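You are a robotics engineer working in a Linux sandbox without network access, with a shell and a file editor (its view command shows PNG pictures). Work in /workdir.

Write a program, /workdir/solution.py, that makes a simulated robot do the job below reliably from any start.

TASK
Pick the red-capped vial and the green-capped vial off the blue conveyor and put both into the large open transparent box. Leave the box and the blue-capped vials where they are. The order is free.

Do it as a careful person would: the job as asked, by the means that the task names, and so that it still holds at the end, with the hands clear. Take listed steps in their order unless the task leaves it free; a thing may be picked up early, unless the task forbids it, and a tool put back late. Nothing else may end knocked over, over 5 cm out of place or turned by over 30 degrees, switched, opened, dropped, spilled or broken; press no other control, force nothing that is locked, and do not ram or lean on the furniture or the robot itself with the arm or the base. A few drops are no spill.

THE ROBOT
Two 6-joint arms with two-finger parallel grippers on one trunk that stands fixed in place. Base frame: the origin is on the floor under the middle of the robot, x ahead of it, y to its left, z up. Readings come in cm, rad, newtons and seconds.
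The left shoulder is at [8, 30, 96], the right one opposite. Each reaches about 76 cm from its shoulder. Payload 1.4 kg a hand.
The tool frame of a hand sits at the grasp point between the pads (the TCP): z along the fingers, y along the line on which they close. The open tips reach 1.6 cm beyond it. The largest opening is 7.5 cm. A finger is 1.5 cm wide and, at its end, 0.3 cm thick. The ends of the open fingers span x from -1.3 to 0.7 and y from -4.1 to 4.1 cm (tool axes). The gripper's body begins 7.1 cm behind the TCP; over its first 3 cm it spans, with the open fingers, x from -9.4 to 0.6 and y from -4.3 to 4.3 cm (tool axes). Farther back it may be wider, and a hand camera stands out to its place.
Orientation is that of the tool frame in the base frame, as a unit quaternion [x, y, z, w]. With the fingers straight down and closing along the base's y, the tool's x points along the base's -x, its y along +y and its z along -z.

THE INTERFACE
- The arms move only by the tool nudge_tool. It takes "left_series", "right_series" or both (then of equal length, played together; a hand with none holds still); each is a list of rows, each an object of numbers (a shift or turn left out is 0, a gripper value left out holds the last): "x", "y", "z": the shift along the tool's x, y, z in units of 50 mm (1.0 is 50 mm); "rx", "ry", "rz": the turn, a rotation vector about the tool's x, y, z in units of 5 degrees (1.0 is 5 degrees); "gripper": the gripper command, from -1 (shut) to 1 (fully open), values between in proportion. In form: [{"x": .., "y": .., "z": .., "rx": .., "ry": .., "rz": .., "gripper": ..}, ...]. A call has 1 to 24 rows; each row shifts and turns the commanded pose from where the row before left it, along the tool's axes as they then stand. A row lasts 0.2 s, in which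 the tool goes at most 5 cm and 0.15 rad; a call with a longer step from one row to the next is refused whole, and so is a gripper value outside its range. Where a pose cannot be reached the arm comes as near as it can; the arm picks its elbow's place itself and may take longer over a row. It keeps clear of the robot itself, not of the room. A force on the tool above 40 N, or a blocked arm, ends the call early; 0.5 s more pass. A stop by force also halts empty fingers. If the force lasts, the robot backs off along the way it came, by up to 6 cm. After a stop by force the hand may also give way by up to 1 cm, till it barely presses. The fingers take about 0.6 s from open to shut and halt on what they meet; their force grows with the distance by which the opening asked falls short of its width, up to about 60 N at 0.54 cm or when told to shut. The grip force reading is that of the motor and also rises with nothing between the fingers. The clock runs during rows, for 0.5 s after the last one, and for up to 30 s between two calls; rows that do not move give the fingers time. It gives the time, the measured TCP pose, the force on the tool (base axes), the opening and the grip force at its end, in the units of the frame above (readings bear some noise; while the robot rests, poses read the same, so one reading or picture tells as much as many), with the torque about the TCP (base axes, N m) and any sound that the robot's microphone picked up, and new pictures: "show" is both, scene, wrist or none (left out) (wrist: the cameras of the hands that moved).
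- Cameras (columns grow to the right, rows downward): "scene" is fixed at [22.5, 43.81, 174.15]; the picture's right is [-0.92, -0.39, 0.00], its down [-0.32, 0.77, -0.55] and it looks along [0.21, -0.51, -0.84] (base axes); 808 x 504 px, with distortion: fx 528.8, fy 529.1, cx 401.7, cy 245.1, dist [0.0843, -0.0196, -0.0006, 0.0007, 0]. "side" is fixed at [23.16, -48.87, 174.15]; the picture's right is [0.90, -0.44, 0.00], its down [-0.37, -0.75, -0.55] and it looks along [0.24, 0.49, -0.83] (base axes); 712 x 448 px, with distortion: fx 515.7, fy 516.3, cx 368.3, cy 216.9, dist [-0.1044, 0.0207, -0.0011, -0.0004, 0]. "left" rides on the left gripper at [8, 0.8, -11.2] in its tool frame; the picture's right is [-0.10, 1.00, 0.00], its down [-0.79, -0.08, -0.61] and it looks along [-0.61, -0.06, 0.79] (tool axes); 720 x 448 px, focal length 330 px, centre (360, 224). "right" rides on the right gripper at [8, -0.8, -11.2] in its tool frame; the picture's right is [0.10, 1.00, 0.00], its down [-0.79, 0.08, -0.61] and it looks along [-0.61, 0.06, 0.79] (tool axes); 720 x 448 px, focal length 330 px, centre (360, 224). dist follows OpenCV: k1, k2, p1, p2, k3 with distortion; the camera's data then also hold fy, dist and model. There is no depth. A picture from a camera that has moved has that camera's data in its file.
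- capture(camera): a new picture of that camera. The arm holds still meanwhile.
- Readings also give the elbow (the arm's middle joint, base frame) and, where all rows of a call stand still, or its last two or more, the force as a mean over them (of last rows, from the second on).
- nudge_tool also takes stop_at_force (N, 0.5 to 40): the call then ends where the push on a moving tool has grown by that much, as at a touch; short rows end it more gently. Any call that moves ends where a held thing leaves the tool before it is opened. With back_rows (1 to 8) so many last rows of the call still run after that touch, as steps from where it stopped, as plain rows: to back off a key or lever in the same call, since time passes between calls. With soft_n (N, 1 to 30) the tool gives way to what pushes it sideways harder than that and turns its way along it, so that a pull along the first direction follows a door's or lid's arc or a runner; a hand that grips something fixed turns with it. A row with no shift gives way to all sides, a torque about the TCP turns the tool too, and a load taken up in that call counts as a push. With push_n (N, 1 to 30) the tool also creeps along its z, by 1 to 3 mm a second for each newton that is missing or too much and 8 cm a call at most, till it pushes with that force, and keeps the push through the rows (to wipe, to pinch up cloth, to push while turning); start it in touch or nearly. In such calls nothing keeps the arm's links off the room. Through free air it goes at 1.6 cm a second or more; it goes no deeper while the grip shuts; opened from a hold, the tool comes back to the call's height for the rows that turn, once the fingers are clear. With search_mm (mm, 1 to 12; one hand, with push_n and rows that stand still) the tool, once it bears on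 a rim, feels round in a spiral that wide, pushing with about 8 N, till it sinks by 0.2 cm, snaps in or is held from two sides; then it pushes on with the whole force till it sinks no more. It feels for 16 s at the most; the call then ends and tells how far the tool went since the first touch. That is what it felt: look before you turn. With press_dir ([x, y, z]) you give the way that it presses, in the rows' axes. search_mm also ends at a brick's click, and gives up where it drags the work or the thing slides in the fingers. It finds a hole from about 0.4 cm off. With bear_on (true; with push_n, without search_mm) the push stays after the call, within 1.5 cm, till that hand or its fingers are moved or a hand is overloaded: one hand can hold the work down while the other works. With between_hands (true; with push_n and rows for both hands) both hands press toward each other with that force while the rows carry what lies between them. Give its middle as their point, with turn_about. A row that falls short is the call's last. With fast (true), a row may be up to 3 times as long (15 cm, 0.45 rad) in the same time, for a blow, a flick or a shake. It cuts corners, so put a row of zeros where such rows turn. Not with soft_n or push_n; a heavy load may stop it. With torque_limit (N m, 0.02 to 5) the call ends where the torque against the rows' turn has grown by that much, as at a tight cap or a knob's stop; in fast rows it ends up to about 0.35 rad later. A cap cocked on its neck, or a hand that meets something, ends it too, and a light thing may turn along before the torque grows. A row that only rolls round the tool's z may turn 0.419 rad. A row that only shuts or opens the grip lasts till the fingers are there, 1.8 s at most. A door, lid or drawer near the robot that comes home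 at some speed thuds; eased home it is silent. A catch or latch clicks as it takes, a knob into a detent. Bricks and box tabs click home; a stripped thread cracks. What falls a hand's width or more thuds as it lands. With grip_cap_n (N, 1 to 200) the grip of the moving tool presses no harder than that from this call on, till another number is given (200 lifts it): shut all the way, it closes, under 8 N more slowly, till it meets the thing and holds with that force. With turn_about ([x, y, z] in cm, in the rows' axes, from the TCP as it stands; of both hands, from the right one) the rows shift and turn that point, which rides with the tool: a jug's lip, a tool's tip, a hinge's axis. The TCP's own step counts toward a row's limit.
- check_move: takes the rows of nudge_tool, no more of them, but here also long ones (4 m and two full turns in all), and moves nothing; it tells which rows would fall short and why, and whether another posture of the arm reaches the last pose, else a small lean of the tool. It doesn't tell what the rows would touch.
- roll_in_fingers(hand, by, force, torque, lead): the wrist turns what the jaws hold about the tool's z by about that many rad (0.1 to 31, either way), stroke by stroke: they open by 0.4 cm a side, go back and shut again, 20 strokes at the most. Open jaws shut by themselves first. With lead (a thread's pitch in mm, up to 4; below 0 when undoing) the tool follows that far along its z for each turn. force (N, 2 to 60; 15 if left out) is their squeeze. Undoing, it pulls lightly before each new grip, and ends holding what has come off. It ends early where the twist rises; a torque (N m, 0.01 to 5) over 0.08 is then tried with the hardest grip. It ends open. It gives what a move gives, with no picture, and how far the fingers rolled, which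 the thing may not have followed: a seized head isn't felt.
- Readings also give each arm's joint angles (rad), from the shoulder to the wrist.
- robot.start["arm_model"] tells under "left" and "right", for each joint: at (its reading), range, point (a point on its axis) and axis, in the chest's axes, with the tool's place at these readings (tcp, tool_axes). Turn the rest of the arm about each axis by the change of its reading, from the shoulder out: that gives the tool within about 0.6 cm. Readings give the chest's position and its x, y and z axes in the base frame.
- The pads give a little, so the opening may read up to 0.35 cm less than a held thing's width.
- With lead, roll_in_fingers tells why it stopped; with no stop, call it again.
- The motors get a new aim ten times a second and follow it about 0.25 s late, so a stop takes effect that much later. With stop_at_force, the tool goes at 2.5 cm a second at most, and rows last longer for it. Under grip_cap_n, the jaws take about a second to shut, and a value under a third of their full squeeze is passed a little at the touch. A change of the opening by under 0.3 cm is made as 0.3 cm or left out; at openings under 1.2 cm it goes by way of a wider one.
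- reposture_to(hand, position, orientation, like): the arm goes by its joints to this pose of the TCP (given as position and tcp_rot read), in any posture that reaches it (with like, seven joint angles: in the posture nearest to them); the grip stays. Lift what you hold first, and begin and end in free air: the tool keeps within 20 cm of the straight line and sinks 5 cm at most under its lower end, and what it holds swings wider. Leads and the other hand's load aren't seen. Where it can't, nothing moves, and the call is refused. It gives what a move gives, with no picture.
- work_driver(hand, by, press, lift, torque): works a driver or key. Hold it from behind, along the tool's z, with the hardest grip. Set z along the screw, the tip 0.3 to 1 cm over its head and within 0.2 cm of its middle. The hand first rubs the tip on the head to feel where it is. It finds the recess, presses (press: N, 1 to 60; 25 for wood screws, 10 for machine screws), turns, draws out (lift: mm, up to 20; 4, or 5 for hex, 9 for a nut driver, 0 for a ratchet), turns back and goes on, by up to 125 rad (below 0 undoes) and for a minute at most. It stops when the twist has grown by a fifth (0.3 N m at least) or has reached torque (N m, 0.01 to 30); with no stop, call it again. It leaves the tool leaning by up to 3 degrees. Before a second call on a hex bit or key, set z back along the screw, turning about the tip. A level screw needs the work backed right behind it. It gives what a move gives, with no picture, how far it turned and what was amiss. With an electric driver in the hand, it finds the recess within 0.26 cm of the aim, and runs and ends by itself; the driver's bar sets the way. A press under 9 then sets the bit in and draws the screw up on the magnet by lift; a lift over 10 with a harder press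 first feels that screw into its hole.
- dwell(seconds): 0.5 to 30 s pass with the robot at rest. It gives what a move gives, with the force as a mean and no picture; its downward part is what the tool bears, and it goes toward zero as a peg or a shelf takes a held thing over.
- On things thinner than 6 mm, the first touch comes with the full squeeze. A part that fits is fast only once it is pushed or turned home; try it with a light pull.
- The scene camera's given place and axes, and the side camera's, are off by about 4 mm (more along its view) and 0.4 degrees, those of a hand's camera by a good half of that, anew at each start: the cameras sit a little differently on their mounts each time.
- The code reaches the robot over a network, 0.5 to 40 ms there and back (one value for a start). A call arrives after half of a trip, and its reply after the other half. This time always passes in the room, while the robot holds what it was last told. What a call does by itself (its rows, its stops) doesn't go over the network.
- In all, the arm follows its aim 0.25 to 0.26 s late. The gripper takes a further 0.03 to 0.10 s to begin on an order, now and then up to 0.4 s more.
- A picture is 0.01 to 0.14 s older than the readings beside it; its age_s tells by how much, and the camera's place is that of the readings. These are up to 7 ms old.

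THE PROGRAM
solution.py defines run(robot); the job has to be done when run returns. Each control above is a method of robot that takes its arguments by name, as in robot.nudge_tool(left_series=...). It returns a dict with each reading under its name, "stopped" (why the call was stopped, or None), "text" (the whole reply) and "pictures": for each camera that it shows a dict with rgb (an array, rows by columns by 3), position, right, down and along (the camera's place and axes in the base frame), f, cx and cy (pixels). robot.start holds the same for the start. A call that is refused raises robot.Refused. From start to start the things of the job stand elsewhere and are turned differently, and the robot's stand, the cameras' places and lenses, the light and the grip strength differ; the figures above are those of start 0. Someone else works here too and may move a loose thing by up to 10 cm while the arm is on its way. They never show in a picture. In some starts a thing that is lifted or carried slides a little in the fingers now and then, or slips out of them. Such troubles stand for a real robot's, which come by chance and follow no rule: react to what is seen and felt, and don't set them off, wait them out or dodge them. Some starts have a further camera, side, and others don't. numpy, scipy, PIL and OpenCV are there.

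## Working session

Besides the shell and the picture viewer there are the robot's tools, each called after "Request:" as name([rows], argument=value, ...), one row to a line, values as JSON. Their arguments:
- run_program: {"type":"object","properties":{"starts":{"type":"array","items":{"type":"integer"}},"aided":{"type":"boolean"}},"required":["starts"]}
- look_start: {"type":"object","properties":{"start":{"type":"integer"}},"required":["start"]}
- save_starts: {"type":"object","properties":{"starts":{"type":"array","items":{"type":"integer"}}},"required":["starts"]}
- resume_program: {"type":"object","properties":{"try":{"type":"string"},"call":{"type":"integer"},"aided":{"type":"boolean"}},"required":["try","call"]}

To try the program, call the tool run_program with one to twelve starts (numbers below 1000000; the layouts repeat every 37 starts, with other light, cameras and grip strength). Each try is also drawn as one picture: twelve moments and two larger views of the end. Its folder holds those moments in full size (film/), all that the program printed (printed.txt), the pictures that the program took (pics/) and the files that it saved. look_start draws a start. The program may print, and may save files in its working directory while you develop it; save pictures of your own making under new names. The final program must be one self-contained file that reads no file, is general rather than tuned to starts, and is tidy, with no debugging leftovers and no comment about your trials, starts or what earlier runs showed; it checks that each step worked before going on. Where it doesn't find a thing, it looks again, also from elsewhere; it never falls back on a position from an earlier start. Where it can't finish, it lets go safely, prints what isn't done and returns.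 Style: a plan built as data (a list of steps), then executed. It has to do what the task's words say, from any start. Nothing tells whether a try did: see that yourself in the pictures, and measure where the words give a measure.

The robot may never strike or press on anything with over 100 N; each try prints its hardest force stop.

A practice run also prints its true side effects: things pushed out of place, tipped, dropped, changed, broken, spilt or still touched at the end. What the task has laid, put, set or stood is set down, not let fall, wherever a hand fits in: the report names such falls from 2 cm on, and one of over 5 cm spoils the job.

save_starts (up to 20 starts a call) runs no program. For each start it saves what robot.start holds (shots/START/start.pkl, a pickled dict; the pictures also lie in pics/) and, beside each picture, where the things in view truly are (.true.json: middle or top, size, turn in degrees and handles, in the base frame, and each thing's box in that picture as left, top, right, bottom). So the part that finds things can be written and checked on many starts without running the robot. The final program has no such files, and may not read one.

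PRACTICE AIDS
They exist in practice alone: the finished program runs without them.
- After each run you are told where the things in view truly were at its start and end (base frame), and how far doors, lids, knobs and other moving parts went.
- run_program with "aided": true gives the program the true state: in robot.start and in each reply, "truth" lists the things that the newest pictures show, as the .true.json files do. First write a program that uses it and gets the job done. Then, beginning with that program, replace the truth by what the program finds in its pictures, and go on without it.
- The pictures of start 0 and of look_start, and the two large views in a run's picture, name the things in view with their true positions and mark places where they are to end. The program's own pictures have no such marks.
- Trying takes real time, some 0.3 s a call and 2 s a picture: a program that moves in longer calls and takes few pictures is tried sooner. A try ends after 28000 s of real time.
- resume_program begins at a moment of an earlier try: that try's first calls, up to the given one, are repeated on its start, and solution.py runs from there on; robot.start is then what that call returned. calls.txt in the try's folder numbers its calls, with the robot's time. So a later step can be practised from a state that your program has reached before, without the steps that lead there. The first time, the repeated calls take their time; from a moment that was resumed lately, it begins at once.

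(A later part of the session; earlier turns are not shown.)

```bash
cd /workdir; cat util.py devlib.py e6.py solution.py; cat runs/003_start0/calls.txt | head -40; cat runs/003_start0/printed.txt | head -60; nproc; free -g
```

```text
import pickle,json,glob,os,sys,cv2,numpy as np
def load(n): return pickle.load(open(f'/workdir/shots/{n}/start.pkl','rb'))
def truth(n):
    th={}
    for f in glob.glob(f'/workdir/shots/{n}/pics/*.true.json'):
        for t in json.load(open(f))['things']:
            if 'centre' in t: th[(t['name'],tuple(t['centre']))]=t
    return list(th.values())
def get(T,nm): return [t for t in T if t['name'].startswith(nm)]
def proj(p,P):
    P=np.asarray(P,float); d=P-np.asarray(p['position'])
    z=d@np.asarray(p['along']); x=d@np.asarray(p['right'])/z; y=d@np.asarray(p['down'])/z
    if 'dist' in p:
        k1,k2,p1,p2,k3=p['dist']; r2=x*x+y*y; g=1+k1*r2+k2*r2**2+k3*r2**3
        x,y=x*g+2*p1*x*y+p2*(r2+2*x*x), y*g+p1*(r2+2*y*y)+2*p2*x*y
    return np.stack([p['f']*x+p['cx'],p.get('fy',p['f'])*y+p['cy']],-1)
def grid(ims,n):
    ims=list(ims)
    while len(ims)%n: ims.append(ims[0]*0)
    return np.vstack([np.hstack(ims[i:i+n]) for i in range(0,len(ims),n)])
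import numpy as np, pickle, time
from scipy.spatial.transform import Rotation as Rot
def orient(az,tilt,roll=0):
    az,tilt=np.radians([az,tilt])
    h=np.array([np.cos(az),np.sin(az),0]);up=np.array([0,0,1.])
    z=h*np.sin(tilt)-up*np.cos(tilt); y=np.cross(up,h); x=np.cross(y,z)
    return np.c_[x,y,z]@Rot.from_euler('z',roll,degrees=True).as_matrix()
LOG=[]
class H:
    def __init__(s,robot,side):
        s.r=robot;s.side=side;s.last=robot.start
        s.p=np.array(s.last[side+'_position'],float);s.R=Rot.from_quat(s.last[side+'_tcp_rot']).as_matrix()
    def meas(s): return np.array(s.last[s.side+'_position']),Rot.from_quat(s.last[s.side+'_tcp_rot']).as_matrix()
    def rows(s,p,R,step=3.,turn=.1):
        rv=Rot.from_matrix(s.R.T@R).as_rotvec()
        n=max(1,int(np.ceil(max(np.linalg.norm(p-s.p)/step,np.linalg.norm(rv)/turn))))
        rows=[];Rc=s.R
        for i in range(n):
            d=Rc.T@(p-s.p)/n/5; w=np.degrees(rv)/n/5
            rows.append(dict(x=d[0],y=d[1],z=d[2],rx=w[0],ry=w[1],rz=w[2]))
            Rc=Rc@Rot.from_rotvec(rv/n).as_matrix()
        return [{k:float(v) for k,v in r.items()} for r in rows]
    def go(s,p,R,step=3.,grip=None,show='none',still=0,**kw):
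        p=np.array(p,float)
        rows=s.rows(p,R,step)+[dict(x=0.) for _ in range(still)]
        if grip is not None: rows[0]['gripper']=grip
        while rows:
            s.last=s.r.nudge_tool(**{s.side+'_series':rows[:24]},show=show if len(rows)<=24 else 'none',**kw); rows=rows[24:]
            if s.last['stopped']: break
        s.p,s.R=p,R
        mp,mR=s.meas()
        print(s.side,'t',s.last['time_s'],'cmd',p.round(2),'err',(mp-p).round(2),np.degrees(Rot.from_matrix(mR@R.T).as_rotvec()).round(1),'F',s.last[s.side+'_force'],'w',s.last[s.side+'_width'],s.last[s.side+'_gripper_force'],'q',s.last[s.side+'_joint angles'],s.last['stopped'])
        LOG.append(dict(side=s.side,cmd=(p,R),rep=s.last))
        return s.last
def save(): pickle.dump(LOG,open('log.pkl','wb'))
from util import *
import time
exec(''.join(open(f'src/{f}.py').read() for f in ['a_head','b_view','c_world','d_arm','e_plan']))
from t3 import frame
np.set_printoptions(linewidth=200,suppress=True,precision=2)
BL=np.load('blues.npy'); BL=BL[BL[:,0]>5]
class Rb: pass
def desc(h,s):
    R=s.axes; hd=np.arctan2(-R[0,1],R[1,1]); e=Rotation.from_matrix(R).as_euler('ZXY',degrees=True)
    return 'sw%4.0f t%3.0f l%3.0f o%.1f room%5.2f c%5.2f'%(e[0]-np.degrees(h.reach.heading(s.place)),(180-e[2])%360,e[1],s.opening,s.room,s.cost)
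for n in [int(a) for a in sys.argv[1:]] or range(37):
    r=Rb(); r.start=load(n); T=truth(n); g,A=frame(n%37); w=World(); w.blues=at_height(BL@A+g,CAP_Z)
    b=get(T,'transp')[0]; w.box=Frame(*b['centre'][:2],np.radians(b['yaw']))
    for c in COLOURS: w.vials[c]=Vial(at_height(get(T,c)[0]['centre'][:2],CAP_Z),UP)
    t0=time.time(); out=f'{n:2d}'
    for c in ['green','red']:
        opts=[(t[0].cost+t[1].cost,h.side,h,t) for h in [Hand(r,s) for s in SIDES] if (t:=transfer(w,h,c))]
        _,_,h,(gp,dn)=min(opts); out+=f' | {h.side[0]} {desc(h,gp)} > {desc(h,dn)}'
        hv=in_tool_axes(w.vials[c],gp.place,gp.axes); w.vials[c]=Vial(dn.place+dn.axes@hv.cap,UP)
    print(out,'%.0fs'%(time.time()-t0))
import numpy as np, pickle, time
from scipy.spatial.transform import Rotation as Rot
def orient(az,tilt,roll=0):
    az,tilt=np.radians([az,tilt])
    h=np.array([np.cos(az),np.sin(az),0]);up=np.array([0,0,1.])
    z=h*np.sin(tilt)-up*np.cos(tilt); y=np.cross(up,h); x=np.cross(y,z)
    return np.c_[x,y,z]@Rot.from_euler('z',roll,degrees=True).as_matrix()
LOG=[]
class H:
    def __init__(s,robot,side):
        s.r=robot;s.side=side;s.last=robot.start
        s.p=np.array(s.last[side+'_position'],float);s.R=Rot.from_quat(s.last[side+'_tcp_rot']).as_matrix()
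    def meas(s): return np.array(s.last[s.side+'_position']),Rot.from_quat(s.last[s.side+'_tcp_rot']).as_matrix()
    def rows(s,p,R,step=3.,turn=.1):
        rv=Rot.from_matrix(s.R.T@R).as_rotvec()
        n=max(1,int(np.ceil(max(np.linalg.norm(p-s.p)/step,np.linalg.norm(rv)/turn))))
        rows=[];Rc=s.R
        for i in range(n):
            d=Rc.T@(p-s.p)/n/5; w=np.degrees(rv)/n/5
            rows.append(dict(x=d[0],y=d[1],z=d[2],rx=w[0],ry=w[1],rz=w[2]))
            Rc=Rc@Rot.from_rotvec(rv/n).as_matrix()
        return [{k:float(v) for k,v in r.items()} for r in rows]
    def go(s,p,R,step=3.,grip=None,show='none',still=0,**kw):
        p=np.array(p,float)
        rows=s.rows(p,R,step)+[dict(x=0.) for _ in range(still)]
        if grip is not None: rows[0]['gripper']=grip
        while rows:
            s.last=s.r.nudge_tool(**{s.side+'_series':rows[:24]},show=show if len(rows)<=24 else 'none',**kw); rows=rows[24:]
            if s.last['stopped']: break
        s.p,s.R=p,R
        mp,mR=s.meas()
        print(s.side,'t',s.last['time_s'],'cmd',p.round(2),'err',(mp-p).round(2),np.degrees(Rot.from_matrix(mR@R.T).as_rotvec()).round(1),'F',s.last[s.side+'_force'],'w',s.last[s.side+'_width'],s.last[s.side+'_gripper_force'],'q',s.last[s.side+'_joint angles'],s.last['stopped'])
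        LOG.append(dict(side=s.side,cmd=(p,R),rep=s.last))
        return s.last
def save(): pickle.dump(LOG,open('log.pkl','wb'))
def run(robot):
    print(robot.start.get('truth'))
    print([a for a in dir(robot) if not a.startswith('_')])
    h=H(robot,'right')
    h.go(h.p+[0,0,18],h.R)
    print(h.last['text'])
    for p,az,t in [([45,-15,106],20,10),([50,-10,106],25,20),([52,-10,104],25,30),([55,-10,102],22,35),([50,-10,106],25,20),([55,-18,102],14,30),([58,-17,99],14,38)]:
        h.go(p,orient(az,t),show='wrist',still=2)
    print(h.last['text'])
    for r in [64,66,68,70]:
        for t in [45,50,55,60]:
            c=robot.check_move(right_series=h.rows(np.array([6+r,-30,92.]),orient(0,t),step=100,turn=10))
            print(r,t,c['text'])
    print(c.keys())
    h.go([45,-30,106],orient(0,10),grip=0,show='wrist',still=2)
    h.go([45,-30,106],orient(0,10),grip=-1,show='wrist',still=4)
    h=H(robot,'left')
    h.go(h.p+[0,0,18],h.R)
    for p,az,t in [([40,15,106],-20,0),([45,12,104],-25,15),([48,10,100],-25,25),([52,4,106],-30,30),([40,15,106],-20,0)]:
        h.go(p,orient(az,t),show='wrist',still=2)
    c=robot.capture(camera='scene'); print(c.keys(), c['text'])
    LOG.append(dict(rep=c))
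    save()
1 1.6 s nudge_tool
2 3.7 s nudge_tool
3 5.3 s nudge_tool
4 6.6 s nudge_tool
5 8.0 s nudge_tool
6 9.5 s nudge_tool
7 11.3 s nudge_tool
8 12.6 s nudge_tool
9 12.6 s check_move
10 12.7 s check_move
11 12.7 s check_move
12 12.7 s check_move
13 12.7 s check_move
14 12.7 s check_move
15 12.7 s check_move
16 12.7 s check_move
17 12.7 s check_move
18 12.8 s check_move
19 12.8 s check_move
20 12.8 s check_move
21 12.8 s check_move
22 12.8 s check_move
23 12.8 s check_move
24 12.8 s check_move
25 15.1 s nudge_tool
26 16.9 s nudge_tool
27 18.4 s nudge_tool
28 19.6 s nudge_tool
29 21.1 s nudge_tool
30 22.4 s nudge_tool
31 24.2 s nudge_tool
32 26.3 s nudge_tool
33 26.4 s capture
[{'name': 'red-capped vial', 'centre': [51.9, 8.3, 91.4], 'size': [1.6, 1.6, 3.8], 'yaw': -114.0, 'tilt': 0, 'foot_top_z': [89.5, 93.3]}, {'name': 'transparent box', 'top': [52.7, -5.3, 89.8], 'size': [15.0, 10.0], 'yaw': 135.0}, {'name': 'green-capped vial', 'centre': [61.5, -16.3, 91.2], 'size': [1.6, 1.6, 3.4], 'yaw': 45.0, 'tilt': 0, 'foot_top_z': [89.5, 92.9]}, {'name': 'blue-capped vial', 'centre': [53.1, 15.3, 91.4], 'size': [1.6, 1.6, 3.8], 'yaw': -10.0, 'tilt': 0, 'foot_top_z': [89.5, 93.3]}, {'name': 'blue-capped vial', 'centre': [57.3, 18.1, 91.4], 'size': [1.6, 1.6, 3.8], 'yaw': -109.0, 'tilt': 0, 'foot_top_z': [89.5, 93.3]}, {'name': 'blue-capped vial', 'centre': [56.9, 13.5, 91.4], 'size': [1.6, 1.6, 3.8], 'yaw': 130.0, 'tilt': 0, 'foot_top_z': [89.5, 93.3]}, {'name': 'blue-capped vial', 'centre': [60.1, 16.2, 91.4], 'size': [1.6, 1.6, 3.8], 'yaw': -13.0, 'tilt': 0, 'foot_top_z': [89.5, 93.3]}, {'name': 'flip-off cap', 'centre': [61.5, -16.3, 93.1], 'size': [1.5, 1.5, 0.4], 'yaw': 45.0, 'tilt': 0, 'foot_top_z': [92.9, 93.3]}, {'name': 'blue-capped vial', 'centre': [58.2, 10.2, 91.4],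 'size': [1.6, 1.6, 3.8], 'yaw': 64.0, 'tilt': 0, 'foot_top_z': [89.5, 93.3]}, {'name': 'blue-capped vial', 'centre': [62.8, 14.4, 91.4], 'size': [1.6, 1.6, 3.8], 'yaw': 179.0, 'tilt': 0, 'foot_top_z': [89.5, 93.3]}, {'name': 'transparent box', 'centre': [52.7, -5.3, 92.3], 'size': [16.0, 11.0, 5.5], 'yaw': 135.0, 'tilt': 0, 'foot_top_z': [89.5, 95.0]}, {'name': 'blue-capped vial', 'centre': [61.2, 8.0, 91.4], 'size': [1.6, 1.6, 3.8], 'yaw': -64.0, 'tilt': 0, 'foot_top_z': [89.5, 93.3]}, {'name': 'blue-capped vial', 'centre': [64.1, 11.3, 91.4], 'size': [1.6, 1.6, 3.8], 'yaw': -147.0, 'tilt': 0, 'foot_top_z': [89.5, 93.3]}, {'name': 'blue-capped vial', 'centre': [60.3, 2.3, 91.4], 'size': [1.6, 1.6, 3.8], 'yaw': -149.0, 'tilt': 0, 'foot_top_z': [89.5, 93.3]}, {'name': 'blue-capped vial', 'centre': [64.5, 5.6, 91.4], 'size': [1.6, 1.6, 3.8], 'yaw': 78.0, 'tilt': 0, 'foot_top_z': [89.5, 93.3]}, {'name': 'blue-capped vial', 'centre': [66.8, 8.1, 91.4], 'size': [1.6, 1.6, 3.8], 'yaw': -127.0, 'tilt': 0, 'foot_top_z': [89.5, 93.3]}]
['Refused', 'start']
right t 1.6 cmd [ 39.69 -30.14 106.45] err [-0.29 -0.1  -5.43] [ 0.  -0.2 -0.1] F [-7.5, 0.1, -4.4] w 7.51 0.0 q [-0.007, 0.431, 0.0, 1.176, 1.531, 1.569, -0.007] None
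time_s: 1.6
left_position: [39.83, 29.93, 88.58]
left_tcp_rot: [0.006, 1.0, 0.003, 0.003]
left_force: [0.3, -0.3, -0.1]
left_ft_torque: [0.02, -0.03, -0.03]
left_width: 7.51
left_gripper_force: 0.1
left_joint angles: [0.007, 0.466, 0.0, 1.625, 1.045, 1.578, -0.005]
left_elbow: [19.89, 29.9, 119.59]
right_position: [39.4, -30.24, 101.02]
right_tcp_rot: [0.0, 1.0, 0.001, 0.001]
right_force: [-7.5, 0.1, -4.4]
right_ft_torque: [-0.03, 0.0, -0.03]
right_width: 7.51
right_gripper_force: 0.0
right_joint angles: [-0.007, 0.431, 0.0, 1.176, 1.531, 1.569, -0.007]
right_elbow: [19.01, -30.1, 120.0]
right hand out of reach, approached as far as the arm can: row 5 (row 5: joint 4 at its end (1 is at the shoulder); short by 2.6 cm and 0.0 rad)
right joints allow a turn about the tool's z of: [2.094, -2.094]
chest position: [0.03, 0.02, 96.01]
chest axes: [[1.0, 0.0, 0.0], [0.0, 1.0, 0.0], [0.0, 0.0, 1.0]]
right t 3.7 cmd [ 45. -15. 106.] err [-0.45  0.18 -5.5 ] [ 0.4 -0.3  0.1] F [-2.5, -1.1, -1.2] w 7.51 0.1 q [0.372, 0.62, 0.0, 0.894, 1.449, 1.569, 0.021] None
right t 5.3 cmd [ 50. -10. 106.] err [-0.19 -0.04 -5.35] [ 0.1 -0.3 -0.4] F [0.8, 0.4, 1.5] w 7.51 0.0 q [0.428, 0.796, 0.0, 0.599, 1.393, 1.571, -0.003] None
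right t 6.6 cmd [ 52. -10. 104.] err [ 0.04  0.12 -5.88] [-0.2  0.1 -0.4] F [5.9, 3.5, 2.0] w 7.51 0.1 q [0.412, 0.609, 0.0, 1.063, 0.948, 1.564, -0.017] None
right t 8.0 cmd [ 55. -10. 102.] err [-0.1   0.29 -4.86] [ 0.2 -1.1  0.6] F [4.8, 1.8, 3.1] w 7.51 0.0 q [0.394, 0.613, 0.0, 1.136, 0.763, 1.573, -0.002] None
right t 9.5 cmd [ 50. -10. 106.] err [-0.16 -0.17 -5.1 ] [ 0.1 -0.6 -0.4] F [-3.3, -2.4, -1.9] w 7.51 0.1 q [0.426, 0.791, 0.0, 0.597, 1.395, 1.571, -0.005] None
right t 11.3 cmd [ 55. -18. 102.] err [-0.16  0.2  -5.77] [-0.   0.2  0.2] F [6.2, 2.8, 2.6] w 7.51 0.0 q [0.244, 0.606, 0.0, 1.143, 0.871, 1.569, -0.003] None
right t 12.6 cmd [ 58. -17.  99.] err [-0.28  0.06 -5.24] [ 0.5 -0.4  0.2] F [3.8, 1.2, 1.1] w 7.51 0.0 q [0.244, 0.592, 0.0, 1.323, 0.555, 1.564, 0.002] None
time_s: 12.6
left_position: [39.83, 29.92, 88.58]
left_tcp_rot: [0.006, 1.0, 0.003, 0.003]
left_force: [-0.4, -0.6, 0.5]
left_mean force: [-0.17, -0.04, -0.21]
left_ft_torque: [0.02, -0.02, 0.0]
left_width: 7.51
left_gripper_force: 0.1
left_joint angles: [0.007, 0.466, 0.0, 1.625, 1.045, 1.578, -0.005]
left_elbow: [19.89, 29.9, 119.59]
right_position: [57.72, -16.94, 93.76]
right_tcp_rot: [-0.116, 0.937, 0.044, 0.327]
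right_force: [3.8, 1.2, 1.1]
right_mean force: [3.3, 0.53, 1.5]
right_ft_torque: [0.01, 0.05, 0.04]
right_width: 7.51
right_gripper_force: 0.0
right_joint angles: [0.244, 0.592, 0.0, 1.323, 0.555, 1.564, 0.002]
right_elbow: [22.23, -25.9, 117.89]
right joints allow a turn about the tool's z of: [2.094, -2.094]
chest position: [0.03, 0.02, 96.01]
chest axes: [[1.0, 0.0, 0.0], [0.0, 1.0, 0.0], [0.0, 0.0, 1.0]]
64 45 every row is in reach
64 50 every row is in reach
64 55 every row is in reach
64 60 every row is in reach
66 45 every row is in reach
66 50 every row is in reach
66 55 every row is in reach
2
               total        used        free      shared  buff/cache   available
Mem:               3           0           3           0           0           3
Swap:              0           0           0
```

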